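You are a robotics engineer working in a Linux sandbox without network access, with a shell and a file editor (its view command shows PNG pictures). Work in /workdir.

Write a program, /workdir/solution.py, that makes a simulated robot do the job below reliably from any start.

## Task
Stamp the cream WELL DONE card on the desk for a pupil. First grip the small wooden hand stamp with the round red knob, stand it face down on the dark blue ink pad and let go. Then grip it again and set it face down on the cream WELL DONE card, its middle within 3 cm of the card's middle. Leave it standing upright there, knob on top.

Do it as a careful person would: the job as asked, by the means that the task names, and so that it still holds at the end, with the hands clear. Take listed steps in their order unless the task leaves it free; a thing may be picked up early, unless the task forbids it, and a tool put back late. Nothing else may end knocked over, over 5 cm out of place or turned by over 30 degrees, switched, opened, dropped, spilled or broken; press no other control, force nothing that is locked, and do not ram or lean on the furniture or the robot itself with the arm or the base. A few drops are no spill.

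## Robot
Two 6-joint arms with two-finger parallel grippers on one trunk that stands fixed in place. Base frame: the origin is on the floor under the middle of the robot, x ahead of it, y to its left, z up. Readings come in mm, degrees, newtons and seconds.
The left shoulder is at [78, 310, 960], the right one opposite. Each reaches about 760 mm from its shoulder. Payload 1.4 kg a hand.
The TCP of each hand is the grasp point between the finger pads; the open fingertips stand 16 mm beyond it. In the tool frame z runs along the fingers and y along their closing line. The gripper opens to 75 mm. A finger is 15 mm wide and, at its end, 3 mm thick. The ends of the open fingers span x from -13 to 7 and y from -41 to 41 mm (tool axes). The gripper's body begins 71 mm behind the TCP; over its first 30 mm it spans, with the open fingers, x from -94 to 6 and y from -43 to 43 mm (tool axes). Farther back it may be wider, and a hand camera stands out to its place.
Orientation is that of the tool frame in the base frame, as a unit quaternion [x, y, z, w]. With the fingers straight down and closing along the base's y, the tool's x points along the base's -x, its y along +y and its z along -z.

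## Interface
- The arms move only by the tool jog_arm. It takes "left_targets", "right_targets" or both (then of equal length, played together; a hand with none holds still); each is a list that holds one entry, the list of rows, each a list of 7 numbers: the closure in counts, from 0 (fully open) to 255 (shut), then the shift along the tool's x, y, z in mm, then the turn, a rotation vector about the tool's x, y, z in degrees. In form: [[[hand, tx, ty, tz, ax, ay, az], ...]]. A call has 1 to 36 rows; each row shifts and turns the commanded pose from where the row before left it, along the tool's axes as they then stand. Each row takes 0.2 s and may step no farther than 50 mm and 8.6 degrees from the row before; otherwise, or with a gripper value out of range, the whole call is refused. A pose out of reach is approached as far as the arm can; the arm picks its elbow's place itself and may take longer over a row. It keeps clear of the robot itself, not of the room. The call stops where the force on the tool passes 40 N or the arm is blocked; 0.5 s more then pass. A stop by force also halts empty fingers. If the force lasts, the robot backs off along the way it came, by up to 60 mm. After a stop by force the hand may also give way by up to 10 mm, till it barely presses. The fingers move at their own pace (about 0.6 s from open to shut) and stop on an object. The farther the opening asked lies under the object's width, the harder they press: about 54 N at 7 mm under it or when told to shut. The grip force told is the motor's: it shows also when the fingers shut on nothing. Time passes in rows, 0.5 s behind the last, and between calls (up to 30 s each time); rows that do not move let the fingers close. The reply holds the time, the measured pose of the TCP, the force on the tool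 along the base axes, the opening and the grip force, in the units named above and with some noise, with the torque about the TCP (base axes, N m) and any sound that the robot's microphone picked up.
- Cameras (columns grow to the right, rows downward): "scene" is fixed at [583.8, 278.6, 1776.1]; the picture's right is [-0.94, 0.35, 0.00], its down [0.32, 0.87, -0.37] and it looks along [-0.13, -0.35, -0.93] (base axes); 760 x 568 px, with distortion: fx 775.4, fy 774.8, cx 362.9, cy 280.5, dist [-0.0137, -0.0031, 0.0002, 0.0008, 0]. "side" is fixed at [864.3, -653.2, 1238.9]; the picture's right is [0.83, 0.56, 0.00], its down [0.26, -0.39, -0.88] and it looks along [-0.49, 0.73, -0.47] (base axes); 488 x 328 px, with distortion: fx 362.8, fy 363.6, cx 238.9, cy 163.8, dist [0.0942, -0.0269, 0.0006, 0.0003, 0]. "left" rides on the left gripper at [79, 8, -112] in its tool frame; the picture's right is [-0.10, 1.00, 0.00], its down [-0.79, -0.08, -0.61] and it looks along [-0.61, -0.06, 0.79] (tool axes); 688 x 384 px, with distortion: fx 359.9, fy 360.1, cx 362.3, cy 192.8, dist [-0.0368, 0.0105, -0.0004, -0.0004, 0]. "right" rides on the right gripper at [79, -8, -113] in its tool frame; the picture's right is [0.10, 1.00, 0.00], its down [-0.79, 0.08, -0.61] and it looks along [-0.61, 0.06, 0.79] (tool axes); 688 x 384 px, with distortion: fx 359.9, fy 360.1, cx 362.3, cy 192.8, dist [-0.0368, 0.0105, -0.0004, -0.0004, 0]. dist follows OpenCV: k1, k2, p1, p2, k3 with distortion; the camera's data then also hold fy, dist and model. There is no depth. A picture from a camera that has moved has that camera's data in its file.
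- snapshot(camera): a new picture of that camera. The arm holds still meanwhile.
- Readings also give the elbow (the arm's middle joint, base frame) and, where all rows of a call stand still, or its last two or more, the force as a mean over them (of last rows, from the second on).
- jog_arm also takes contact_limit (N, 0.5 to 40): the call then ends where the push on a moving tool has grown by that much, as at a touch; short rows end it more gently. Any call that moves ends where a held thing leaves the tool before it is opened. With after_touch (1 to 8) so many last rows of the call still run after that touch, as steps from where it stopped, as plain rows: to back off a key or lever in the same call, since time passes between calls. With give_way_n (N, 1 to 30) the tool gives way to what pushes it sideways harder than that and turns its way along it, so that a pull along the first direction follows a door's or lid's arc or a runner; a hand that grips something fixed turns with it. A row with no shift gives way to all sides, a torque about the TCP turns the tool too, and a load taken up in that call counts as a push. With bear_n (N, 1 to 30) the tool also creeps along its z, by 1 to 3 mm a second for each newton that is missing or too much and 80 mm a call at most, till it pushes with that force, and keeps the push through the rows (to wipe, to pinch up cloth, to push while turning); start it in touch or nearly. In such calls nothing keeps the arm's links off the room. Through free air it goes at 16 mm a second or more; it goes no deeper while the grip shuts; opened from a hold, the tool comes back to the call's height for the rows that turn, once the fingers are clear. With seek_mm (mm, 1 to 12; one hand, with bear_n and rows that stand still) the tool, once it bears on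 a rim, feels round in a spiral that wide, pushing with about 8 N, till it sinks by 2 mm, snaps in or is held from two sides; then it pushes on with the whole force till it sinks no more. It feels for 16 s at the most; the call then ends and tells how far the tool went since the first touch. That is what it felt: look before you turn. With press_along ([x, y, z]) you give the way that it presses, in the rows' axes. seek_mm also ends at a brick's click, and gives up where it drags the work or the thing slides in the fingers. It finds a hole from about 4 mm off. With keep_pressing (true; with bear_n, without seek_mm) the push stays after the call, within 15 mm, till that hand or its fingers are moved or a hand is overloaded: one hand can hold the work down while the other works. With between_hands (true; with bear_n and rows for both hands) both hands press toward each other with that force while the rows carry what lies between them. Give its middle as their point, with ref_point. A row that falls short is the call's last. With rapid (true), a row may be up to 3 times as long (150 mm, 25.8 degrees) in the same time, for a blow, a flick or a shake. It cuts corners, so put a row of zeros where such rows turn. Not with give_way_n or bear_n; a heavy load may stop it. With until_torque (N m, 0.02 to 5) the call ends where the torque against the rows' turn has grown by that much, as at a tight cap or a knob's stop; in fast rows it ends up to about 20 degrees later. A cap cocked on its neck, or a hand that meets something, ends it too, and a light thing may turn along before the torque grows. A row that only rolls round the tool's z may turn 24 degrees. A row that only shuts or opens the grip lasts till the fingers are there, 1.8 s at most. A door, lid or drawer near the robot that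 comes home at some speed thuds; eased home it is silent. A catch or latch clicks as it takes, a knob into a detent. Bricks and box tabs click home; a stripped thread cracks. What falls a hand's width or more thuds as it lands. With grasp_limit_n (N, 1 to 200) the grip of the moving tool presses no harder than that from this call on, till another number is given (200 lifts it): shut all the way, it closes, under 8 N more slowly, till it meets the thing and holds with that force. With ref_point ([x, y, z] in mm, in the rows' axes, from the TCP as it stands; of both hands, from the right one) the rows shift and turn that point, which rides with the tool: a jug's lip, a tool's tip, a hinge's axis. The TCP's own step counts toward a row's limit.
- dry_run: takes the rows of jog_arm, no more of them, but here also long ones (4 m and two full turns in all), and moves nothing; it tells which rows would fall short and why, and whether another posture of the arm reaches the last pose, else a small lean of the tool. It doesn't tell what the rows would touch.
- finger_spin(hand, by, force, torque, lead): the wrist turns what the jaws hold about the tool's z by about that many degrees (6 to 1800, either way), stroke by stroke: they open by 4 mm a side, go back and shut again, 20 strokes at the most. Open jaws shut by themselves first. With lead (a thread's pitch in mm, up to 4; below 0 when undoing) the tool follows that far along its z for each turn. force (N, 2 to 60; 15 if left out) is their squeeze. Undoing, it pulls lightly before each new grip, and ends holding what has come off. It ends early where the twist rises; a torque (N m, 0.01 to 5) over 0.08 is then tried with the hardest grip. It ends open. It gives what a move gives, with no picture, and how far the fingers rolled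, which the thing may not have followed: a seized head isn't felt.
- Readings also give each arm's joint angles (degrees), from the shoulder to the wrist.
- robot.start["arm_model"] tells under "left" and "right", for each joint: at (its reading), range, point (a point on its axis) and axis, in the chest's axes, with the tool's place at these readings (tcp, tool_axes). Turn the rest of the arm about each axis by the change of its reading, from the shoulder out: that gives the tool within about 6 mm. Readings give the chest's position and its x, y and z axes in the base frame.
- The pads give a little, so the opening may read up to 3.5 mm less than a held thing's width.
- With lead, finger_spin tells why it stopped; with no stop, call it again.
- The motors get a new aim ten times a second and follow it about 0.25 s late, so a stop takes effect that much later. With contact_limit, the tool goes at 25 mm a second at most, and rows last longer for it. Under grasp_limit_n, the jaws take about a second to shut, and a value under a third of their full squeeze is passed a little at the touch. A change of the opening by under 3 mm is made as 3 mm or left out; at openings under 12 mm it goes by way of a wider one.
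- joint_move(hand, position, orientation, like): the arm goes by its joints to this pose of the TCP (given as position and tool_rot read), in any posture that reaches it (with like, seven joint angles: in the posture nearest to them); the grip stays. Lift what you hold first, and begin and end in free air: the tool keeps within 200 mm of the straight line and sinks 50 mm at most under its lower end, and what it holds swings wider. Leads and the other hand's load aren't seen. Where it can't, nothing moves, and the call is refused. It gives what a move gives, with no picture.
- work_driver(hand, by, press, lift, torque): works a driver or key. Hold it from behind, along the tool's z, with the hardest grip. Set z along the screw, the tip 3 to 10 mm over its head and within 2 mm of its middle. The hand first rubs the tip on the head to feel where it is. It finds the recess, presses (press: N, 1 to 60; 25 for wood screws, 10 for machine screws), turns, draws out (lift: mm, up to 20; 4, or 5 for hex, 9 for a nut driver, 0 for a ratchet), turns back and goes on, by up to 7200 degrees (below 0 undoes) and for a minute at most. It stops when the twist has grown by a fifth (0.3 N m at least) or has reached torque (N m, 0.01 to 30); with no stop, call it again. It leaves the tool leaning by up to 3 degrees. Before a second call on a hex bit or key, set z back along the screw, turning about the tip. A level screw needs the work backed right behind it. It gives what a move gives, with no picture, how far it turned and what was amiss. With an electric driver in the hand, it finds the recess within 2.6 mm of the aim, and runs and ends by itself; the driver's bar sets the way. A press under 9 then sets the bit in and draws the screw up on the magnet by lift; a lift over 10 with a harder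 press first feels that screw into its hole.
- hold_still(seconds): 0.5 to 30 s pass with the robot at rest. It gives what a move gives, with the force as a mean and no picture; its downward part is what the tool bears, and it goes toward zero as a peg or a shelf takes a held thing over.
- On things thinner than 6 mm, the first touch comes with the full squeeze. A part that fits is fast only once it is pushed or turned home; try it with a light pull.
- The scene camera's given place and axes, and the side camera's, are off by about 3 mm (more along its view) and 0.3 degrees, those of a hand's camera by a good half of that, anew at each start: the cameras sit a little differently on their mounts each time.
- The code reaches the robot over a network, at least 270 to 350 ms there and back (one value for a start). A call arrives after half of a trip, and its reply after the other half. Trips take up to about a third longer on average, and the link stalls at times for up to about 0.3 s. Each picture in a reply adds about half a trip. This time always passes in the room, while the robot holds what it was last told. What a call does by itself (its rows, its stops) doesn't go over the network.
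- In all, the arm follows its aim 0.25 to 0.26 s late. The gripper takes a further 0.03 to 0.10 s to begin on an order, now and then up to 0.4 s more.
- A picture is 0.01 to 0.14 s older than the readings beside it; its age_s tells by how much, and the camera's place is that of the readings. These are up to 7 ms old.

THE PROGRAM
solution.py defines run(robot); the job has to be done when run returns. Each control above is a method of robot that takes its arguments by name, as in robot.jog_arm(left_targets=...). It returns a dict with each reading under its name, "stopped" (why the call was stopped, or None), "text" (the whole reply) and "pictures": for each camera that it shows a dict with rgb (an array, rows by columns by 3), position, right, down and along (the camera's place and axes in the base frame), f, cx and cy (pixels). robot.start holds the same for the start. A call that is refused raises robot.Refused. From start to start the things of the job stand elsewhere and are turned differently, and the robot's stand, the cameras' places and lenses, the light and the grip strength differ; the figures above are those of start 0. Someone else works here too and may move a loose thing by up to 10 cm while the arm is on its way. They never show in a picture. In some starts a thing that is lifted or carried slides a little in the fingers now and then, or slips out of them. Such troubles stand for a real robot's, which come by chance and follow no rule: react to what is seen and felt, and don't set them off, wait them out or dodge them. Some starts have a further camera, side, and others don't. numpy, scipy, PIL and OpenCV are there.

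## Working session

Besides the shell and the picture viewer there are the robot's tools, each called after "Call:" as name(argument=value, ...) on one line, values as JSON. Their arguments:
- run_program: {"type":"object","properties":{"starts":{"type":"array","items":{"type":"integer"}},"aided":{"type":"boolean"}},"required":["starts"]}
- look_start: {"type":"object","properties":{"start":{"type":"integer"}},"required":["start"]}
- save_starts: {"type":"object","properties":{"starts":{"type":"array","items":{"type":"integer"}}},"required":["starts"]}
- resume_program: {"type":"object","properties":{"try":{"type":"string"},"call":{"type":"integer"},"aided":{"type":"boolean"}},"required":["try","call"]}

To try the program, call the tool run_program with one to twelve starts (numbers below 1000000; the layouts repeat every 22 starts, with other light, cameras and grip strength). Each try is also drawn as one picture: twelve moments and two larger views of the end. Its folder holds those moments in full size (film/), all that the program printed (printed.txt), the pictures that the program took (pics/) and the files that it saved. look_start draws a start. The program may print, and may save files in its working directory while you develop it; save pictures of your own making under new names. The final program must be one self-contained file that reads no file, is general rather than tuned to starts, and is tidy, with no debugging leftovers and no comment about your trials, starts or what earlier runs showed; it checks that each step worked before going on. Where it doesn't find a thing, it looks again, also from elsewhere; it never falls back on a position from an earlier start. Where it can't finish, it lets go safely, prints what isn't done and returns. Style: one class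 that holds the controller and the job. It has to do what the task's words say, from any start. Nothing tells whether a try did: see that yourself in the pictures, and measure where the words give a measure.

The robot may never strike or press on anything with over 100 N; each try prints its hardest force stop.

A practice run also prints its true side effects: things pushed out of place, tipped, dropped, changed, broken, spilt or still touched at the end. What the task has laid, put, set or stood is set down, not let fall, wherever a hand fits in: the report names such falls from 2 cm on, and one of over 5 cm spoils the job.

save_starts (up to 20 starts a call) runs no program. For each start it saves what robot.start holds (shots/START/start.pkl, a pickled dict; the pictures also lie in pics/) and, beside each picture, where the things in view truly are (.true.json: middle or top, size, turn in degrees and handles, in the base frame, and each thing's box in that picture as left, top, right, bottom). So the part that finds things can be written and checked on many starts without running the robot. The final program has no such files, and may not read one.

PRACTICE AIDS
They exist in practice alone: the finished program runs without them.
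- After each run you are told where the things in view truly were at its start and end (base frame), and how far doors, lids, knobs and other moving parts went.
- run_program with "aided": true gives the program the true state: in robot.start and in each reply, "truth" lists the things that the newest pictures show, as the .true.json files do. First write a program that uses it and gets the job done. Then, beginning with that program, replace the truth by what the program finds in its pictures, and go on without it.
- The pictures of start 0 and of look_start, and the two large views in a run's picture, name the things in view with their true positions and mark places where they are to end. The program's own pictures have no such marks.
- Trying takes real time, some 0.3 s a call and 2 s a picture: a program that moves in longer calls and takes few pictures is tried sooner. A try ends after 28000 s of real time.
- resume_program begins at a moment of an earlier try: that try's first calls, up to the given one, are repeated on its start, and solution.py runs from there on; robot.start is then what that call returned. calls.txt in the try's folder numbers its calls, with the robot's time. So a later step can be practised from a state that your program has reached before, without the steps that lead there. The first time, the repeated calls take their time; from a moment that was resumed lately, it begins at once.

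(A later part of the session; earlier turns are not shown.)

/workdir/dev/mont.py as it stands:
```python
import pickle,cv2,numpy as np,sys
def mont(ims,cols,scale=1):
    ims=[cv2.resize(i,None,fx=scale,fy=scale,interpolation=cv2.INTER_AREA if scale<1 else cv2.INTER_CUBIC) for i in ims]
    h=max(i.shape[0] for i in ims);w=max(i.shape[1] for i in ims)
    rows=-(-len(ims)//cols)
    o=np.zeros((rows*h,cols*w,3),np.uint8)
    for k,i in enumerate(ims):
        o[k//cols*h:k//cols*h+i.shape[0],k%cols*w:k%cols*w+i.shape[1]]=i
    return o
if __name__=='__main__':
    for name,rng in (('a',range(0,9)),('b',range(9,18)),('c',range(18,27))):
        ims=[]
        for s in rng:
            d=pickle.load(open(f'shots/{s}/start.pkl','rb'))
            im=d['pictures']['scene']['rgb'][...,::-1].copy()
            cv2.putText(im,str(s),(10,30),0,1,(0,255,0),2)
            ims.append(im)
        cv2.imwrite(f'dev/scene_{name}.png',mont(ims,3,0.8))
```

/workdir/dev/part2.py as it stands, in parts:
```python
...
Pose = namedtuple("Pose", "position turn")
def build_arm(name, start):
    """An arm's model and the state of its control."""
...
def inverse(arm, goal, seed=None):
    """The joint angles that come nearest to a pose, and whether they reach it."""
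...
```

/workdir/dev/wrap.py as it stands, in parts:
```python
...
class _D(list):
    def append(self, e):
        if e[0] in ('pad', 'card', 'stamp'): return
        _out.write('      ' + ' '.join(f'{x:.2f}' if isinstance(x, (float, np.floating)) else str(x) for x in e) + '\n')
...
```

```bash
cd /workdir && cat dev/part2.py && cat dev/wrap.py
```

```text
# ---------------------------------------------------------------- the arms

HOLD = np.array([-7.0, 0.0, -12.0])  # the knob's place between the fingers, in the tool frame
OPEN, SHUT = 55, 255
LEANS = (35, 40, 45, 50)  # of the fingers from the plumb line; more lean reaches farther
CLEARANCE = 25.0  # of the carried stamp over the desk
FRICTION_LAG = np.array([0.2, 0.85, 0.5, 0.38, 0.3, 0.28])  # of each joint behind its command

Pose = namedtuple("Pose", "position turn")


def build_arm(name, start):
    """An arm's model and the state of its control."""
    model, chest = start["arm_model"][name], np.array(start["chest position"])
    axes = np.array(start["chest axes"])
    real = [i for i, axis in enumerate(model["axis"]) if any(axis)]
    limits = np.array(model["range"])[real] + (4, -4)
    limits[2, 0] = 14  # the elbow stays bent
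    return SimpleNamespace(
        name=name, real=real, limits=limits, at=np.array(model["at"])[real],
        points=np.array(model["point"])[real] @ axes + chest,
        axes=unit(np.array(model["axis"])[real] @ axes),
        tcp=np.array(model["tcp"]) @ axes + chest,
        turn=Rotation.from_matrix((np.array(model["tool_axes"]) @ axes).T).as_matrix(),
        aim=None, command=None, way=np.zeros(6), closure=0, hold=HOLD, parked=False)


def forward(arm, joints):
    """The tool's pose at these joint angles, and each joint's place and axis."""
    turns = Rotation.from_rotvec(arm.axes * np.radians(joints - arm.at)[:, None]).as_matrix()
    turn, shift, points, axes = np.eye(3), np.zeros(3), [], []
    for point, axis, joint_turn in zip(arm.points, arm.axes, turns):
        points.append(turn @ point + shift)
        axes.append(turn @ axis)
        shift = shift + turn @ (point - joint_turn @ point)
        turn = turn @ joint_turn
    pose = Pose(turn @ arm.tcp + shift, Rotation.from_matrix(turn @ arm.turn))
    return pose, np.array(points), np.array(axes)


def inverse(arm, goal, seed=None):
    """The joint angles that come nearest to a pose, and whether they reach it."""
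    joints = arm.at if seed is None else seed
    for _ in range(40):
        pose, points, axes = forward(arm, joints)
        error = np.append(goal.position - pose.position,
                          200 * (goal.turn * pose.turn.inv()).as_rotvec())
        if np.linalg.norm(error) < 0.05:
            break
        slopes = np.hstack([np.cross(axes, pose.position - points), 200 * axes])
        step = np.degrees(np.linalg.solve(slopes @ slopes.T + 30 * np.eye(6), slopes @ error))
        joints = np.clip(joints + step * 20 / max(abs(step).max(), 20), *arm.limits.T)
    return joints, np.linalg.norm(error) < 1


def eased(seconds):
    """The share of a move that is done after each of its rows, starting and ending gently."""
    return (1 - np.cos(np.linspace(0, np.pi, int(seconds / 0.2) + 3)[1:])) / 2


def bearing(arm, point):
    """The heading from the shoulder to a point."""
    return heading(point - arm.points[0])


def tool_turn(yaw, lean):
    """Fingers pointing down and, by lean, toward the heading yaw; they close level."""
    return Rotation.from_euler("ZY", [yaw, 180 - lean], degrees=True)


def holding(knob, turn, hold=HOLD):
    """The tool's pose that brings its point hold to the place knob."""
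    return Pose(knob - turn.apply(hold), turn)


def shifted(pose, shift):
    return Pose(pose.position + shift, pose.turn)


def stood_off(pose, distance):
    """The pose drawn back and up, along a line on which the hand camera keeps the stamp in view."""
    fingers = pose.turn.apply(UP)
    return shifted(pose, distance * unit(0.4 * UP - fingers * (1, 1, 0)))


def folded(arm, yaw):
    """The arm drawn in, high and clear of the desk."""
    place = arm.points[0] + 230 * level(yaw)
    return Pose(np.append(place[:2], DESK_Z + 245), tool_turn(yaw, 15))


def least_lean(arm, place):
    """The least lean with which the arm holds the stamp at this place with reach to spare."""
    yaw = bearing(arm, place)
    knob = place + KNOB_Z * UP + 20 * level(yaw)
    return next((lean for lean in LEANS if inverse(arm, holding(knob, tool_turn(yaw, lean)))[1]),
                np.inf)


# ---------------------------------------------------------------- the job

class StampJob:
    """Looks at the desk, does the next step that is due, and looks again to check it."""

    def __init__(self, robot):
        self.robot = robot
        self.reading = robot.start
        self.arms = [build_arm(name, robot.start) for name in ("right", "left")]
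        for arm in self.arms:
            self.take_measured(arm)
        self.inked = False

    # ------------------------------------------------------------ readings

    def pose(self, arm):
        return Pose(np.array(self.reading[arm.name + "_position"], float),
                    Rotation.from_quat(self.reading[arm.name + "_tool_rot"]))

    def joints(self, arm):
        return np.array(self.reading[arm.name + "_joint angles"], float)[arm.real]

    def holds(self, arm):
        return arm.closure == SHUT and 10 < self.reading[arm.name + "_finger_gap"] < 30

    def picture(self, camera):
        return self.robot.snapshot(camera=camera)["pictures"][camera]

    # ------------------------------------------------------------ moving

    def take_measured(self, arm):
        """Note that the arm's commanded pose is the measured one, as it is after a stop."""
        arm.aim = arm.command = self.pose(arm)
        arm.way = np.zeros(6)

    def jog(self, arm, poses, **options):
        """Command these poses, one a row. Tells whether the arm ran through without a stop."""
        rows, last = [], arm.command
        for pose in poses:
            shift = last.turn.inv().apply(pose.position - last.position)
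            turn = (last.turn.inv() * pose.turn).as_rotvec(degrees=True)
            parts = int(max(np.linalg.norm(shift) / 48, np.linalg.norm(turn) / 8)) + 1
            for part in range(parts):
                back = Rotation.from_rotvec(-turn * part / parts, degrees=True)
                rows.append([arm.closure, *(back.apply(shift) / parts).tolist(),
                             *(turn / parts).tolist()])
            last = pose
        for first in range(0, len(rows), 36):
            targets = {arm.name + "_targets": [rows[first:first + 36]]}
            self.reading = self.robot.jog_arm(**targets, **options)
            if self.reading["stopped"]:
                self.take_measured(arm)
                return False
        arm.command = last
        return True

    def follow(self, arm, path):
        """Run through joint angles, each joint's command leading by what its friction takes."""
        poses = []
        for before, joints in zip(path, path[1:]):
            arm.way = np.clip(arm.way + (joints - before) / 0.06, -1, 1)
            poses.append(forward(arm, joints + arm.way * FRICTION_LAG)[0])
        arm.aim, arm.parked = forward(arm, path[-1])[0], False
        return self.jog(arm, poses)

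    def move(self, arm, goal, speed=90.0):
        """Go straight to a pose, easing in and out; speed is the mean, in mm a second.

        The aim shifts by what the measured position lacks, which makes up for the arm's sag.
        """
        shift = goal.position - self.pose(arm).position
        turn = (goal.turn * arm.aim.turn.inv()).as_rotvec()
        path = [inverse(arm, arm.aim, self.joints(arm))[0]]
        for share in eased(max(np.linalg.norm(shift), 250 * np.linalg.norm(turn)) / speed):
            pose = Pose(arm.aim.position + share * shift,
                        Rotation.from_rotvec(share * turn) * arm.aim.turn)
            path.append(inverse(arm, pose, path[-1])[0])
        ok = self.follow(arm, path)  # DBG
        DBG.append(('track', self.pose(arm).position - goal.position))
        return ok  # DBG
        return self.follow(arm, path)

    def travel(self, arm, *goals):
        """Go through poses by the joints, with an empty hand."""
        path = [inverse(arm, arm.aim, self.joints(arm))[0]]
        for goal in goals:
            change = inverse(arm, goal, path[-1])[0] - path[-1]
            path.extend(path[-1] + eased(abs(change).max() / 30)[:, None] * change)
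        return self.follow(arm, path)

    def settle(self, arm, goal, tolerance):
        """Make up for what the arm lies off the goal."""
        for _ in range(3):
            if np.linalg.norm(self.pose(arm).position - goal.position) < tolerance:
                break
            if not self.move(arm, goal, speed=25):
                return False
        return True

    def set_fingers(self, arm, closure, **options):
        arm.closure = closure
        return self.jog(arm, [arm.command] * 2, **options)

    def park(self, arm):
        """Draw the arm in along its own line, then swing it out of the cameras' view."""
        if not arm.parked:
            yaw, outward = bearing(arm, self.pose(arm).position), np.sign(arm.points[0, 1])
            arm.parked = self.travel(arm, folded(arm, yaw), folded(arm, 8 * outward))

    # ------------------------------------------------------------ looking

    def survey(self):
        """The stamp, the pad and the card, seen with the arms out of the way."""
        for arm in self.arms:
            self.park(arm)
        stamp = pad = card = None
        for camera in ("scene", "scene", "side"):
            if camera in self.robot.start["pictures"] and not (stamp and pad and card):
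                picture = self.picture(camera)
                pad = pad or find_pad(picture)
                card = card or find_card(picture)
                stamp = stamp or find_stamp(picture, pad)
        DBG.append(('survey', stamp and stamp.knob, stamp and angle_between(stamp.axis, UP), pad and pad.top, card and card.top))
        return stamp, pad, card

    def in_hand(self, arm, held):
        """The held stamp in the tool frame, as the hand camera sees it now."""
        position, turn = self.pose(arm)
        expected = Stamp(position + turn.apply(held.knob), turn.apply(held.axis))
        seen = sight_stamp(self.picture(arm.name), expected, 20, 1.0, 0.04)
        if seen is None:
            return held
        DBG.append(('inhand', turn.inv().apply(seen.knob - position), np.degrees(seen.axis[:2])))
        return Stamp(turn.inv().apply(seen.knob - position), turn.inv().apply(seen.axis))

    # ------------------------------------------------------------ handling the stamp

    def reach_for(self, arm, stamp, turn):
        """Bring the open fingers round the knob. Gives the stamp as the hand sees it, or None."""
        arm.closure = OPEN
        self.travel(arm, folded(arm, bearing(arm, stamp.knob)),
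                    stood_off(holding(stamp.knob, turn), 90))
        leeway = 40
        for distance in (35, 0, 0, 0, 0, None):
            seen = sight_stamp(self.picture(arm.name), stamp, leeway)
            DBG.append(('seen', seen and seen.knob, seen and np.degrees(seen.axis[:2]), seen and self.pose(arm).turn.inv().apply(seen.knob - self.pose(arm).position)))
            if seen is None or np.linalg.norm(seen.knob - stamp.knob) > leeway:
                break
            stamp, leeway, here = seen, 20, self.pose(arm)
            error = here.turn.inv().apply(stamp.knob - here.position) - arm.hold
            if np.all(abs(error) < ((3, 1.5, 3) if distance is not None else (5, 4, 5))):
                return stamp
            if distance is None or not self.move(arm, stood_off(holding(stamp.knob, turn, arm.hold), distance), 40):
                break
        self.back_off(arm)
        return None

    def back_off(self, arm):
        """Open the hand and take it away from the stamp."""
        if arm.closure != OPEN:
            self.set_fingers(arm, OPEN)
        self.move(arm, stood_off(Pose(self.pose(arm).position, arm.aim.turn), 90))

    def set_down(self, arm, goal):
        """Lower the stamp till what it stands on holds the hand up. goal is where that should be."""
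        lowest, lag = goal.position[2] - 30, 0.0
        goal = shifted(goal, -4 * UP)
        while self.move(arm, goal, speed=20):
            lag = max(lag + self.pose(arm).position[2] - goal.position[2], 0)
            DBG.append(('down', lag, self.pose(arm).position[2] - lowest - 30))
            if lag > 5.5 or goal.position[2] < lowest:
                break
            goal = Pose(self.pose(arm).position - 4 * UP, goal.turn)
        self.picture(arm.name)  # DBG
        self.jog(arm, [self.pose(arm)])
        arm.aim, arm.way = arm.command, np.zeros(6)

    def carry(self, arm, lean, stamp, place, find=None):
        """Take the stamp up and stand it at the place; find locates the thing that lies there."""
        yaw = bearing(arm, stamp.knob)
        seen = self.reach_for(arm, stamp, tool_turn(yaw, lean))
        if seen is None:
            return False
        grip = self.pose(arm)
        self.set_fingers(arm, SHUT)
        if not self.holds(arm):
            self.back_off(arm)
            return False
        held = taken = Stamp(*grip.turn.inv().apply([seen.knob - grip.position, seen.axis]))
        drift = seen.knob - stamp.knob

        def over(point, height):
            """The pose that holds the stamp's face at this height over the point."""
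            swing = Rotation.from_euler("z", bearing(arm, point) - yaw, degrees=True)
            knob = np.append(point[:2], height + KNOB_Z) + swing.apply(drift)
            return holding(knob, swing * tool_turn(yaw, lean), held.knob)

        origin, high = face_of(stamp), DESK_Z + CLEARANCE
        way = (origin - place) * (1, 1, 0)
        stops = [origin] + [place + 100 * unit(way)] * int(np.linalg.norm(way) > 130) + [place]
        while stops:
            goal = over(stops.pop(0), high)
            if not (self.move(arm, goal) and self.settle(arm, goal, 4) and self.holds(arm)):
                self.picture(arm.name)  # DBG
                self.back_off(arm)
                return False
            held = self.in_hand(arm, taken)
            arm.hold = np.array([HOLD[0], np.clip(held.knob[1], -5, 5), HOLD[2]])
            slab = find and find(self.picture("scene"), place[:2], (200, 200))
            DBG.append(('slab', slab and slab.top))
            if slab and np.linalg.norm(slab.top - place) > 8:
                place = slab.top
                stops = [place]
        self.set_down(arm, over(place, place[2]))
        self.back_off(arm)
        self.picture(arm.name)  # DBG
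        return True

    def relay_place(self, stamp, place):
        """A bare spot of the desk, near the stamp's way, that both arms reach."""
        points = grid(np.append(WORK_MIDDLE, DESK_Z), WORK_HALF, 4.0)
        bare = cv2.medianBlur(is_wood(*colours(self.picture("scene"), points)).astype(np.uint8), 3)
        room = 4.0 * cv2.distanceTransform(bare, cv2.DIST_L2, 5)
        reach = np.max([np.linalg.norm((points - arm.points[0])[..., :2], axis=-1)
                        for arm in self.arms], axis=0)
        detour = sum(np.linalg.norm(points - end, axis=-1) for end in (face_of(stamp), place))
        cost = detour + 4 * np.maximum(reach - 610, 0) + 20 * np.maximum(70 - room, 0)
        best = np.unravel_index(cost.argmin(), cost.shape)
        return points[best] if room[best] > 40 else None

    def bring(self, stamp, place, find=None):
        """Stand the stamp at the place, or, if no arm reaches both, where the other arm takes over."""
        for target in (place, None):
            if target is None:
                target, find = self.relay_place(stamp, place), None
                if target is None:
                    return False
            leans = [max(least_lean(arm, face_of(stamp)), least_lean(arm, target)) for arm in self.arms]
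            DBG.append(('plan', target, leans))
            if min(leans) < np.inf:
                return self.carry(self.arms[np.argmin(leans)], min(leans), stamp, target, find) and find is not None
        return False

    def work(self):
        """Do the job. Gives what is left undone, or None."""
        placed = False
        for _ in range(12):
            stamp, pad, card = self.survey()
            if not (stamp and pad and card):
                return "not found"
            if angle_between(stamp.axis, UP) > 40:
                return "lying"
            self.inked = self.inked or placed and inset(pad, face_of(stamp)) > 14
            if not self.inked:
                placed = self.bring(stamp, pad.top, find_pad)
            elif placed and np.linalg.norm((face_of(stamp) - card.top)[:2]) < 20:
                return None
            else:
                placed = self.bring(stamp, card.top, find_card)
        return "too many tries"


def run(robot):
    print(StampJob(robot).work())


# ======== development wrapper
import pickle as _pk
np.set_printoptions(suppress=True, linewidth=250, precision=1)
class _D(list):
    def append(self, e):
        if e[0] in ('pad', 'card', 'stamp'): return
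        _out.write('      ' + ' '.join(f'{x:.2f}' if isinstance(x, (float, np.floating)) else str(x) for x in e) + '\n')
DBG = _D()
class _Proxy:
    def __init__(s, r):
        s._r = r; s.start = r.start; s.Refused = r.Refused; s.log = [('start', {}, r.start)]; s.h = 'right'
    def __getattr__(s, n):
        f = getattr(s._r, n)
        def g(**kw):
            r = f(**kw); s.log.append((n, kw, r))
            T = {t['name']: t for t in r.get('truth') or []}
            st = T.get('marking stamp'); ts = f"T{st['centre']} tilt {st['tilt']}" if st else ''
            for k in ('ink pad', 'award card'):
                if k in T and T[k]['centre'] != s.__dict__.setdefault(k, T[k]['centre']):
                    ts += f" {k} MOVED {s.__dict__[k]}->{T[k]['centre']}"; s.__dict__[k] = T[k]['centre']
            if n == 'snapshot': _out.write(f"{len(s.log)-1} snap {kw['camera']} {ts}\n")
            else:
                for h in ('left', 'right'):
                    if h + '_targets' in kw: s.h = h
                h = s.h; rows = kw.get(h + '_targets', [[]])[0]
                snd = [l for l in r['text'].split('\n') if not l.startswith(('left', 'right', 'chest', 'time'))]
                _out.write(f"{len(s.log)-1} {n} {h} {len(rows)}r t{r['time_s']} p{r[h+'_position']} F{r[h+'_force']} gap {r[h+'_finger_gap']} {r[h+'_grasp_force']} {ts} {snd or ''}\n")
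            return r
        return g
_run = run
def run(robot):
    global _out
    _out = open('trace.txt', 'w'); p = _Proxy(robot)
    try: _run(p)
    finally:
        _out.close(); _pk.dump(p.log, open('log.pkl', 'wb'))
```

```bash
cd /workdir && cat dev/rep.py && python3 dev/rep.py 006; cat dev/tr.sh; ls runs
```

```text
import pickle,sys,glob,numpy as np,re
np.set_printoptions(suppress=True,linewidth=200,precision=0)
for d in sorted(glob.glob(f'/workdir/runs/{sys.argv[1]}*'),key=lambda d:int(re.findall(r'start(\d+)',d)[0])):
    log=pickle.load(open(d+'/log.pkl','rb'));T={};ev=[];gap={'left':75,'right':75};t=0;maxz=0;mt=0;hi=0
    for i,(n,kw,r) in enumerate(log):
        old=dict(T);T.update({x['name']:x for x in r.get('truth') or []})
        if 'marking stamp' not in T: continue
        S=T['marking stamp'];c=np.array(S['centre']);held=min(gap.values())<30
        if n!='snapshot':
            t=r['time_s']
            for h in gap:
                g=r[h+'_finger_gap']
                if g<30<=gap[h]: ev.append(f'{i}:grip{h[0].upper()} g{g:.0f} t{S["tilt"]}');hi=0
                if gap[h]<30<=g:
                    o=old['marking stamp'];e=min(((np.linalg.norm(c[:2]-T[k]['centre'][:2]),k[-3:]) for k in('ink pad','award card')))
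                    ev.append(f'{i}:rel hi{hi:.0f} dz{o["centre"][2]-c[2]:.0f} t{o["tilt"]}>{S["tilt"]} {e[1]}{e[0]:.0f}')
                gap[h]=g
            if r['stopped']: ev.append(f'{i}:STOP({r["stopped"].split(": ")[1][:25]}) z{c[2]:.0f} t{S["tilt"]}')
        hi=max(hi,c[2]-782)
        for k in('marking stamp','ink pad','award card','teaching clock'):
            if k in old and not(k=='marking stamp' and (held or min(gap.values())<30)):
                m=np.linalg.norm(np.array(T[k]['centre'])-old[k]['centre'])
                if m>4.5: ev.append(f'{i}:{k.split()[1].upper()}+{m:.0f}')
    print(d.split('/')[-1],f'{t:.0f}s',len(log),' | '.join(ev),'END',round(np.linalg.norm(c[:2]-T['award card']['centre'][:2])),S['tilt'],repr(open(d+'/printed.txt').read()[-100:]))
006_start1 91s 59 14:gripL g23 t1 | 27:rel hi24 dz0 t2>0 pad4 | 40:gripR g23 t1 | 54:rel hi25 dz1 t2>0 ard2 END 2 0 'None\n'
006_start2 90s 60 16:gripR g23 t1 | 31:rel hi29 dz0 t2>0 pad9 | 44:gripR g23 t1 | 55:rel hi26 dz1 t1>0 ard4 END 4 0 'None\n'
006_start3 7s 27  END 288 0 'too many tries\n'
006_start4 87s 56 10:gripR g23 t0 | 26:rel hi28 dz0 t0>0 pad5 | 37:gripR g23 t0 | 51:rel hi24 dz0 t0>0 ard3 END 3 0 'None\n'
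006_start5 182s 112 15:gripL g23 t0 | 25:rel hi29 dz0 t1>0 ard142 | 42:gripR g23 t2 | 57:rel hi28 dz1 t2>0 pad5 | 85:gripR g23 t1 | 103:CARD+6 | 107:rel hi28 dz1 t2>0 ard4 END 4 0 'None\n'
006_start8 132s 82 13:gripL g22 t0 | 23:rel hi21 dz1 t2>0 pad125 | 36:gripR g23 t0 | 47:rel hi26 dz0 t0>0 pad4 | 64:gripR g22 t0 | 77:rel hi23 dz2 t3>0 ard4 END 4 0 'None\n'
#!/bin/bash
# tr.sh run from to
awk -v a=$2 -v b=$3 '/^[0-9]/{n=$1} n>=a&&n<=b' /workdir/runs/$1/trace.txt | sed -E 's/  */ /g; s/jog_arm //; s/\.0([],])/\1/g; s/\[ /[/g; s/ F\[[^]]*\]//; s/(snap \w+) T\[[^]]*\] tilt [0-9]+/\1/' | awk '/^[0-9]/{printf "\n"} {printf "%s",$0} END{print ""}'
003_start0
004_start0
005_start0
005_start1
006_start1
006_start2
006_start3
006_start4
006_start5
006_start8
```

```bash
cd /workdir && dev/tr.sh 006_start5 56 111 | cut -c1-260
```

```text
56 right 1r t90.6 p[655, -175.3, 788.5] gap 23.0 56.8 T[649, -175, 795] tilt 2 
57 right 2r t92.1 p[654.9, -175.3, 788.1] gap 58.9 0.2 T[649, -176, 794] tilt 0 
58 right 7r t94.4 p[578.3, -192.6, 834] gap 58.9 0.0 T[649, -176, 794] tilt 0  track [-2.3 -0.6 -2.1]
59 snap right
60 right 18r t99.5 p[285.3, -331.5, 995.5] gap 58.9 0.0 T[649, -176, 794] tilt 0 
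61 snap scene survey [644.7 -173.8 813.4] 0.00 [642. -170. 762.] [470. 38. 752.] plan [470. 38. 752.] [35, inf]
62 right 17r t105.5 p[571.6, -187, 850] gap 58.9 0.1 T[649, -176, 794] tilt 0 
63 snap right sight 0.97 seen [647.3 -178.3 799. ] [-0.8 0.3] [-33.7 -7. 85. ]
64 right 10r t109.1 p[621.4, -186.3, 805] gap 58.9 0.1 T[649, -176, 794] tilt 0  track [0.8 -1. -0.2]
65 snap right sight 0.96 seen [654.6 -177.1 799.7] [1.1 0.4] [-25.1 2. 24. ]
66 right 7r t112.4 p[656.3, -177.6, 786.3] gap 58.9 0.1 T[649, -176, 794] tilt 0  track [0.4 0.4 0.5]
67 snap right sight 0.98 seen [654.7 -174.2 803.7] [2. 0.9] [-9.3 3.6 -14.8]
68 right 2r t114.7 p[657.2, -176.7, 792] gap 58.9 0.0 T[649, -176, 794] tilt 0  track [1.1 -1.6 2.1]
69 snap right sight 0.98 seen [654.2 -173.7 804.6] [2. 0.8] [-5.3 3.5 -11.7]
70 right 2r t116.8 p[653.7, -174.8, 785] gap 58.9 0.1 T[649, -176, 794] tilt 0  track [-1.9 -0.2 -5.8]
71 snap right sight 0.99 seen [655.7 -173.6 803.3] [2. 0.9] [-12.3 0.7 -13.7]
72 right 2r t118.9 p[659.6, -174.7, 794.7] gap 58.9 0.0 T[649, -176, 794] tilt 0  track [2.5 -0.2 5.3]
73 snap right sight 0.97 seen [652.8 -174.9 805.3] [1.5 0.7] [-0.6 1.2 -12.6]
74 right 6r t121.8 p[585.5, -190.6, 844] gap 58.9 0.0 T[649, -176, 794] tilt 0  track [-1.9 -0.3 -2.2]
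75 right 18r t126.4 p[283.8, -332.2, 996] gap 58.9 0.1 T[649, -176, 794] tilt 0 
76 snap scene survey [644.6 -173.7 813.4] 0.00 [642. -170. 762.] [470. 38. 752.] plan [470. 38. 752.] [35, inf]
77 right 17r t132.3 p[572.1, -186.2, 849.1] gap 58.9 0.0 T[649, -176, 794] tilt 0 
78 snap right sight 0.97 seen [647. -179.2 799.4] [-1.1 0.2] [-33.3 -8.6 83.4]
79 right 10r t136.2 p[619.6, -188.8, 805.6] gap 58.9 0.0 T[649, -176, 794] tilt 0  track [-0.7 -2.7 0. ]
80 snap right sight 0.96 seen [654.3 -177. 799.5] [0.9 0.3] [-26.5 4.2 25.8]
81 right 7r t139.5 p[656.2, -177.9, 786.5] gap 58.9 0.0 T[649, -176, 794] tilt 0  track [0.5 -0. 0.8]
82 snap right sight 0.98 seen [654.7 -173.4 803.7] [1.2 0.6] [-9.4 4.7 -14.4]
83 right 2r t141.9 p[656.7, -173.7, 790.9] gap 58.9 0.0 T[649, -176, 794] tilt 0  track [0.6 0.6 1. ]
84 snap right sight 0.98 seen [654.2 -173.9 804.1] [2.2 0.7] [-5.5 0.3 -12.3]
85 right 2r t144.6 p[657, -173.8, 791.6] gap 22.8 56.7 T[649, -175, 794] tilt 1 
86 right 2r t145.8 p[653.1, -174, 796.2] gap 22.8 57.2 T[645, -176, 798] tilt 2  track [-3.6 -0.4 -7.7]
87 right 3r t147.4 p[658.5, -174.4, 808.9] gap 22.8 57.4 T[652, -175, 810] tilt 1  track [1.8 -0.8 5. ]
88 right 3r t148.9 p[655.9, -174.2, 801] gap 22.8 56.8 T[648, -175, 803] tilt 1  track [-0.8 -0.6 -2.9]
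89 snap right sight 0.96 inhand [-5. 1.4 -12.3] [2.2 2.1]
90 snap scene slab [470. 38. 752.]
91 right 11r t153.5 p[546.7, -36.7, 805.1] gap 22.8 57.2 T[539, -38, 808] tilt 1  track [0.6 -0.3 0.9]
92 snap right sight 0.95 inhand [-4.6 1.2 -12.4] [2.3 2.8]
93 snap scene slab [470. 38. 752.]
94 right 7r t157.4 p[483.1, 43.3, 803.8] gap 22.8 57.5 T[474, 43, 805] tilt 2  track [1.2 -0.2 -0.5]
95 snap right sight 0.95 inhand [-4.6 2.3 -12.6] [1.8 2.9]
96 snap scene slab [346. -6. 752.]
97 right 9r t161.6 p[357.4, -0, 807.2] gap 22.5 57.0 T[349, 0, 810] tilt 2  track [-0.7 -0. 3. ]
98 snap right sight 0.95 inhand [-4.8 1.3 -12.5] [1.4 2.9]
99 snap scene slab [470. 38. 752.]
100 right 9r t165.7 p[481.6, 41.3, 802.1] gap 22.5 56.9 T[472, 43, 805] tilt 2  track [-0.3 -2.1 -2.1]
101 snap right sight 0.95 inhand [-5. 1.3 -12.8] [1.6 3.1]
102 snap scene slab None
103 right 8r t169.7 p[482.4, 45.8, 780.9] gap 22.5 57.0 T[475, 45, 784] tilt 2 award card MOVED [474, 38, 751]->[478, 42, 751]  track [0.5 2.5 4.1] down 4.12 0.12
104 right 3r t171.3 p[483.5, 46.2, 780.8] gap 22.5 57.1 T[476, 46, 784] tilt 2 award card MOVED [478, 42, 751]->[479, 42, 751]  track [1.1 0.4 3.9] down 8.02 0.02
105 snap right
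106 right 1r t172.9 p[483.8, 46.3, 781.6] gap 22.5 57.7 T[476, 46, 784] tilt 2 
107 right 2r t174.4 p[483.8, 46.3, 781.5] gap 58.7 0.0 T[476, 45, 783] tilt 0 
108 right 7r t176.8 p[425.5, -1.9, 830.9] gap 58.7 0.1 T[476, 45, 783] tilt 0  track [-0.9 -1.5 -1.9]
109 snap right
110 right 21r t182.5 p[283.8, -331, 994.9] gap 58.7 0.0 T[476, 45, 783] tilt 0 
111 snap scene survey [471.6 45. 801.4] 0.00 [642. -170. 762.] [474. 42. 752.]
```

```bash
cd /workdir && ls runs/006_start5/pics | tr '\n' ' ' | cut -c1-2500; cat dev/pm.py
```

```text
000_left.json 000_left.png 000_right.json 000_right.png 000_scene.json 000_scene.png 000_side.json 000_side.png 004_scene.json 004_scene.png 005_scene.json 005_scene.png 008_left.json 008_left.png 010_left.json 010_left.png 013_left.json 013_left.png 015_left.json 015_left.png 017_left.json 017_left.png 022_left.json 022_left.png 025_left.json 025_left.png 028_left.json 028_left.png 034_left.json 034_left.png 037_scene.json 037_scene.png 040_right.json 040_right.png 042_right.json 042_right.png 045_right.json 045_right.png 047_right.json 047_right.png 049_right.json 049_right.png 052_right.json 052_right.png 055_right.json 055_right.png 056_scene.json 056_scene.png 058_right.json 058_right.png 059_scene.json 059_scene.png 061_right.json 061_right.png 062_scene.json 062_scene.png 067_right.json 067_right.png 072_right.json 072_right.png 075_scene.json 075_scene.png 078_right.json 078_right.png 080_right.json 080_right.png 083_right.json 083_right.png 085_right.json 085_right.png 087_right.json 087_right.png 090_right.json 090_right.png 094_scene.json 094_scene.png 096_right.json 096_right.png 099_right.json 099_right.png 101_right.json 101_right.png 103_right.json 103_right.png 109_right.json 109_right.png 110_scene.json 110_scene.png 112_right.json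 112_right.png 113_scene.json 113_scene.png 115_right.json 115_right.png 116_scene.json 116_scene.png 118_right.json 118_right.png 119_scene.json 119_scene.png 121_right.json 121_right.png 122_scene.json 122_scene.png 125_right.json 125_right.png 130_right.json 130_right.png 132_scene.json 132_scene.png 
import sys,cv2,glob,os
from mont import mont
run=sys.argv[1];cols=int(sys.argv[2]);sc=float(sys.argv[3])
fs=[]
for pat in sys.argv[4:]: fs+=sorted(glob.glob(f'/workdir/runs/{run}*/pics/{pat}*.png'))
ims=[]
for f in fs:
    im=cv2.imread(f)
    if 'right' in f or 'left' in f: im=im[::-1,::-1].copy()
    cv2.putText(im,os.path.basename(f)[:-4],(5,25),0,.8,(0,255,0),2);ims.append(im)
cv2.imwrite('/workdir/dev/m.png',mont(ims,cols,sc))
```

```bash
cd /workdir/dev && python3 pm.py 006_start5 2 1 113 116 119 122
```

```text
(no output)
```

View /workdir/dev/m.png

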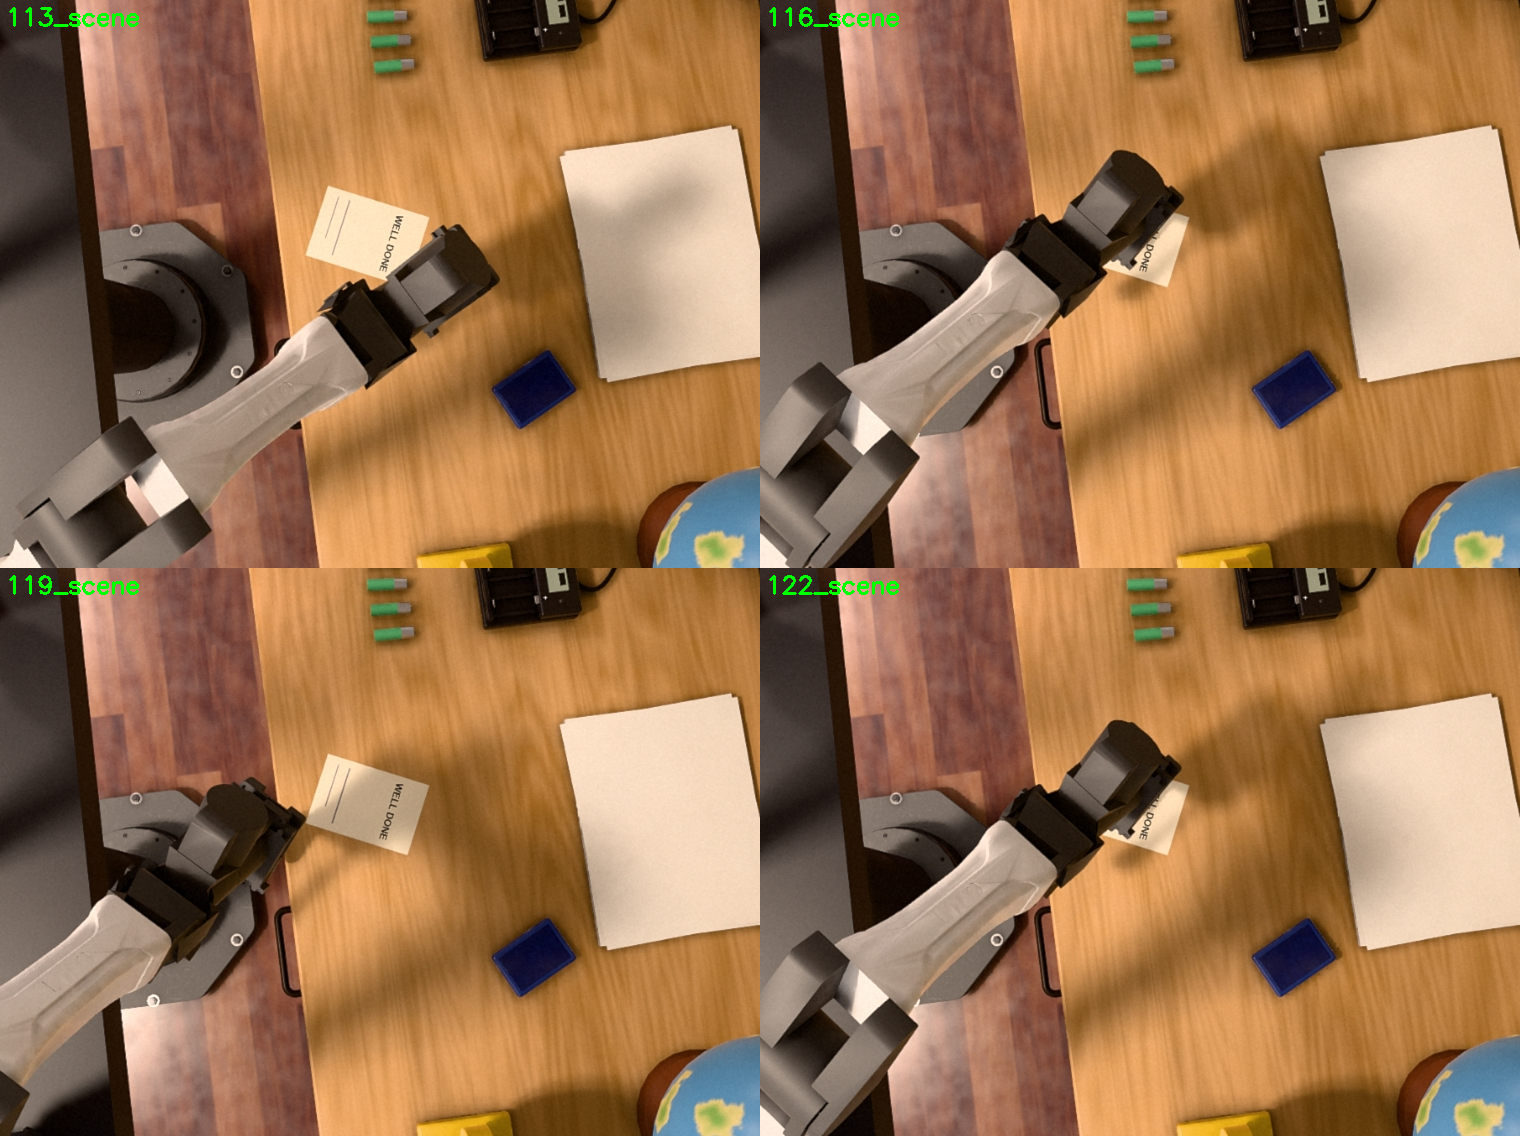

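```bash
cd /workdir/dev && cat > fr.py <<'E'
import pickle,sys,glob,numpy as np,re
DBG=[]
exec(open('/workdir/dev/part1.py').read()+open('/workdir/dev/part2.py').read())
np.set_printoptions(suppress=True,linewidth=200,precision=2)
def series(d):
    log=pickle.load(open(d+'/log.pkl','rb'));st=log[0][2];out={}
    for h in('left','right'):
        arm=build_arm(h,st);p=np.array(st[h+'_position'],float);R=Rotation.from_quat(st[h+'_tool_rot']);q0=np.array(st[h+'_joint angles'])[arm.real];c0=q0;L=[]
        for i,(n,kw,r) in enumerate(log):
            if n=='jog_arm' and h+'_targets' in kw:
                for row in kw[h+'_targets'][0]:
                    p=p+R.apply(row[1:4]);R=R*Rotation.from_rotvec(row[4:],degrees=True)
                m=Pose(np.array(r[h+'_position']),Rotation.from_quat(r[h+'_tool_rot']))
                qr=np.array(r[h+'_joint angles'])[arm.real]
                q=inverse(arm,m,qr)[0];c=inverse(arm,Pose(p,R),qr)[0]
                L.append((i,q,q-q0,c-c0,c-q,len(kw[h+'_targets'][0])));q0=q;c0=c
                if r['stopped']: p,R=m
        out[h]=L
    return out
if __name__=='__main__':
    for i,q,dq,dc,lag,n in series('/workdir/runs/'+sys.argv[1])[sys.argv[2]]:
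        print(i,n,'q',q[1:4].round(0),'dq',dq[:4],'dc',dc[:4],'lag',lag)
E
python3 fr.py 006_start5 right | sed -E 's/  */ /g'
```

```text
1 17 q [-14. 112. 66.] dq [-38.48 -28.37 21.89 -9.46] dc [-38.79 -28.85 22.46 -9.8 ] lag [-0.31 -0.48 0.57 -0.34 -0.17 -0.14]
30 22 q [42. 87. 11.] dq [ 36.87 55.99 -25.39 -55.52] dc [ 36.94 57.24 -26.35 -55.23] lag [-0.24 0.76 -0.39 -0.05 -0.17 -0.37]
32 10 q [58. 68. 14.] dq [ -1.72 15.96 -18.56 3.27] dc [ -1.78 15.92 -18.55 3.4 ] lag [-0.3 0.72 -0.38 0.07 -0.36 -0.38]
34 6 q [70. 48. 22.] dq [ 0.43 12.01 -20.57 8.53] dc [ 0.89 12.1 -20.76 8.65] lag [ 0.16 0.81 -0.58 0.2 0.34 0.35]
36 2 q [70. 48. 23.] dq [ 0.42 -0.07 0.21 0.64] dc [ 0.42 -2.44 1.35 0.39] lag [ 0.17 -1.56 0.56 -0.05 0.22 0.19]
38 2 q [70. 46. 24.] dq [ 0.17 -0.12 -1.72 0.9 ] dc [ 0.01 2.54 -4.23 2.39] lag [ 0. 1.1 -1.95 1.45 -0.06 0.22]
40 2 q [70. 48. 24.] dq [-0.32 -0.33 1.44 -0.23] dc [-0.52 -3.08 4.41 -2.78] lag [-0.2 -1.65 1.02 -1.11 -0.42 -0.23]
42 2 q [69. 49. 22.] dq [-0.06 -0.71 1.43 -1.24] dc [-0. 0. -0. -0.] lag [-0.14 -0.93 -0.41 0.13 -0.18 0.04]
43 3 q [68. 47. 27.] dq [ 0.02 -1.49 -2.38 4.24] dc [ 0.08 -1.81 -2.93 4.49] lag [-0.07 -1.25 -0.97 0.39 -0.15 0.1 ]
46 6 q [62. 58. 21.] dq [-6.51 -5.98 11.13 -5.47] dc [-6.72 -5.38 10.92 -5.29] lag [-0.28 -0.65 -1.19 0.56 -0.08 0. ]
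49 7 q [60. 61. 20.] dq [-9.83 -1.9 3.61 -1.4 ] dc [-9.75 -2.02 4.15 -2.08] lag [-0.2 -0.77 -0.65 -0.12 -0.1 0.23]
52 6 q [61. 63. 17.] dq [ 0.25 1.22 1.48 -2.71] dc [ 0.18 3.05 1.39 -2.8 ] lag [-0.27 1.07 -0.73 -0.21 -0.17 0. ]
53 3 q [61. 63. 17.] dq [-0.2 0.08 0.07 -0.38] dc [ 0. 0.38 0.2 -0.59] lag [-0.07 1.37 -0.6 -0.42 0.04 0.13]
54 3 q [61. 63. 17.] dq [-0.01 0.07 -0.12 0.05] dc [ 0. 0.39 0.18 -0.58] lag [-0.06 1.69 -0.29 -1.05 -0.09 0.07]
56 1 q [61. 63. 16.] dq [ 0.11 -0.04 0.03 -0.39] dc [ 0.06 -1.7 0.3 1.05] lag [-0.11 0.03 -0.02 0.39 -0.09 -0.05]
57 2 q [61. 63. 16.] dq [ 0. 0.01 0.07 -0.08] dc [ 0. 0. -0. 0.] lag [-0.11 0.02 -0.1 0.47 -0.09 -0.05]
58 7 q [39. 92. 9.] dq [ -0.18 -21.78 29.23 -7.07] dc [ -0.38 -22.58 29.29 -7.44] lag [-0.3 -0.77 -0.03 0.11 -0.32 -0.24]
60 18 q [-14. 113. 66.] dq [-19.26 -53.28 20.52 57.06] dc [-19.43 -52.7 20.65 57.17] lag [-0.48 -0.19 0.11 0.22 -0.3 -0.59]
62 17 q [40. 85. 21.] dq [ 20.22 53.66 -27.5 -45.56] dc [ 20.55 54.62 -28. -46.67] lag [-0.15 0.77 -0.4 -0.89 -0.05 -0.37]
64 10 q [54. 69. 21.] dq [ -1.12 14.71 -15.63 0.57] dc [ -1.34 14.83 -16.03 1.96] lag [-0.37 0.89 -0.8 0.5 -0.5 -0.41]
66 7 q [66. 51. 28.] dq [ 0.17 11.81 -18.51 6.56] dc [ 0.55 11.92 -18.67 6.75] lag [ 0. 1. -0.96 0.68 -0.03 0.35]
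68 2 q [66. 49. 30.] dq [ 0.11 0.1 -1.57 1.61] dc [ 0.26 -1.9 -0.44 0.64] lag [ 0.15 -0.99 0.17 -0.29 -0. 0.06]
70 2 q [66. 52. 28.] dq [ 0.23 -0.38 2.35 -1.86] dc [ 0.24 -0.31 1.9 -1.35] lag [ 0.16 -0.92 -0.28 0.23 0.16 0.14]
72 2 q [67. 48. 30.] dq [-0.11 0.87 -3.83 2.6 ] dc [-0.2 2.58 -3.78 2.66] lag [ 0.06 0.8 -0.24 0.28 0.03 0.03]
74 6 q [43. 81. 21.] dq [ -0.06 -24.07 33.54 -9.22] dc [ -0.24 -25.64 33.9 -9.71] lag [-0.12 -0.78 0.12 -0.21 -0.11 -0.2 ]
75 18 q [-14. 113. 66.] dq [-19.69 -57.1 31.35 45.38] dc [-19.81 -56.1 31.13 45.72] lag [-0.23 0.23 -0.1 0.14 -0.24 -0.48]
77 17 q [40. 85. 21.] dq [ 20.59 54.23 -27.71 -45.88] dc [ 20.55 54.59 -27.96 -46.69] lag [-0.27 0.59 -0.35 -0.67 -0.17 -0.22]
79 10 q [54. 70. 21.] dq [ -1.48 14.03 -14.83 0.65] dc [ -1.51 14.44 -15.62 1.94] lag [-0.3 1. -1.14 0.61 -0.41 -0.25]
81 7 q [66. 51. 28.] dq [ 0.31 12.38 -19.5 6.97] dc [ 0.8 12.58 -19.74 7.16] lag [ 0.19 1.19 -1.38 0.8 0.35 -0.01]
83 2 q [66. 49. 29.] dq [ 0.52 0.18 -1.39 1.25] dc [ 0.36 -0.43 -0.68 0.73] lag [ 0.03 0.58 -0.66 0.27 -0. 0.18]
85 2 q [66. 50. 29.] dq [-0.05 -0.15 0.2 -0.21] dc [ 0. 0. -0. 0.] lag [ 0.08 0.74 -0.87 0.48 0.09 0.09]
86 2 q [66. 49. 32.] dq [ 0.1 -0.32 -0.88 2.3 ] dc [ 0.02 -2.31 -0.9 1.89] lag [-0. -1.25 -0.89 0.07 -0.04 0.13]
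87 3 q [66. 46. 34.] dq [-0.17 0.17 -2.97 2.07] dc [-0.18 2.66 -3.65 2.7 ] lag [-0.01 1.24 -1.58 0.7 -0.08 -0.02]
88 3 q [66. 48. 32.] dq [ 0.03 -0.15 2.02 -1.63] dc [ 0.25 -2.05 2.83 -2.23] lag [ 0.21 -0.66 -0.77 0.1 0.22 0.15]
91 11 q [50. 77. 18.] dq [ 16.45 -15.78 29.42 -13.61] dc [ 16.43 -16.13 30.27 -14.13] lag [ 0.19 -1.01 0.07 -0.43 0.24 -0.07]
94 7 q [48. 81. 16.] dq [10.65 -1.73 3.56 -1.84] dc [10.68 -1.99 3.9 -1.91] lag [ 0.21 -1.27 0.42 -0.5 0.22 -0.03]
97 9 q [ 26. 120. 0.] dq [ 6.26 -22.81 39.14 -16.47] dc [ 6.06 -22.38 39. -16.62] lag [ 0.02 -0.84 0.27 -0.65 -0.04 -0.02]
100 9 q [48. 82. 16.] dq [ -6.32 22.39 -37.88 15.5 ] dc [ -6.41 24.25 -39.64 16.84] lag [-0.08 1.01 -1.48 0.69 0.29 0.2 ]
103 8 q [51. 82. 12.] dq [ 0.41 2.76 0.39 -3.58] dc [ 0.56 3.05 1.68 -4.48] lag [ 0.08 1.3 -0.2 -0.21 -0.03 -0.06]
104 3 q [51. 82. 12.] dq [-0.06 0.08 0.01 -0.36] dc [ 0. 0.46 0.15 -0.61] lag [ 0.13 1.68 -0.05 -0.47 0.05 0.02]
106 1 q [51. 82. 12.] dq [-0.01 -0.03 -0.15 0.18] dc [-0.13 -1.68 0.05 0.46] lag [ 0.01 0.03 0.15 -0.18 0.01 0.01]
107 2 q [51. 82. 12.] dq [-0. 0.01 0. -0.02] dc [0. 0. 0. 0.] lag [ 0.01 0.02 0.14 -0.16 0.01 0.01]
108 7 q [ 31. 105. 10.] dq [ -0.11 -19.83 22.36 -2.19] dc [ 0.13 -20.75 22.64 -1.86] lag [ 0.25 -0.9 0.43 0.17 0.35 0.41]
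110 21 q [-14. 113. 66.] dq [-47.09 -45.35 8.38 56.75] dc [-47.61 -44.32 7.69 56.81] lag [-0.27 0.13 -0.26 0.23 -0.3 -0.15]
```

```bash
cd /workdir/dev && python3 pm.py 006_start5 3 0.7 058_r 061_r 067_r 112_r 115_r 118_r
```

```text
(no output)
```

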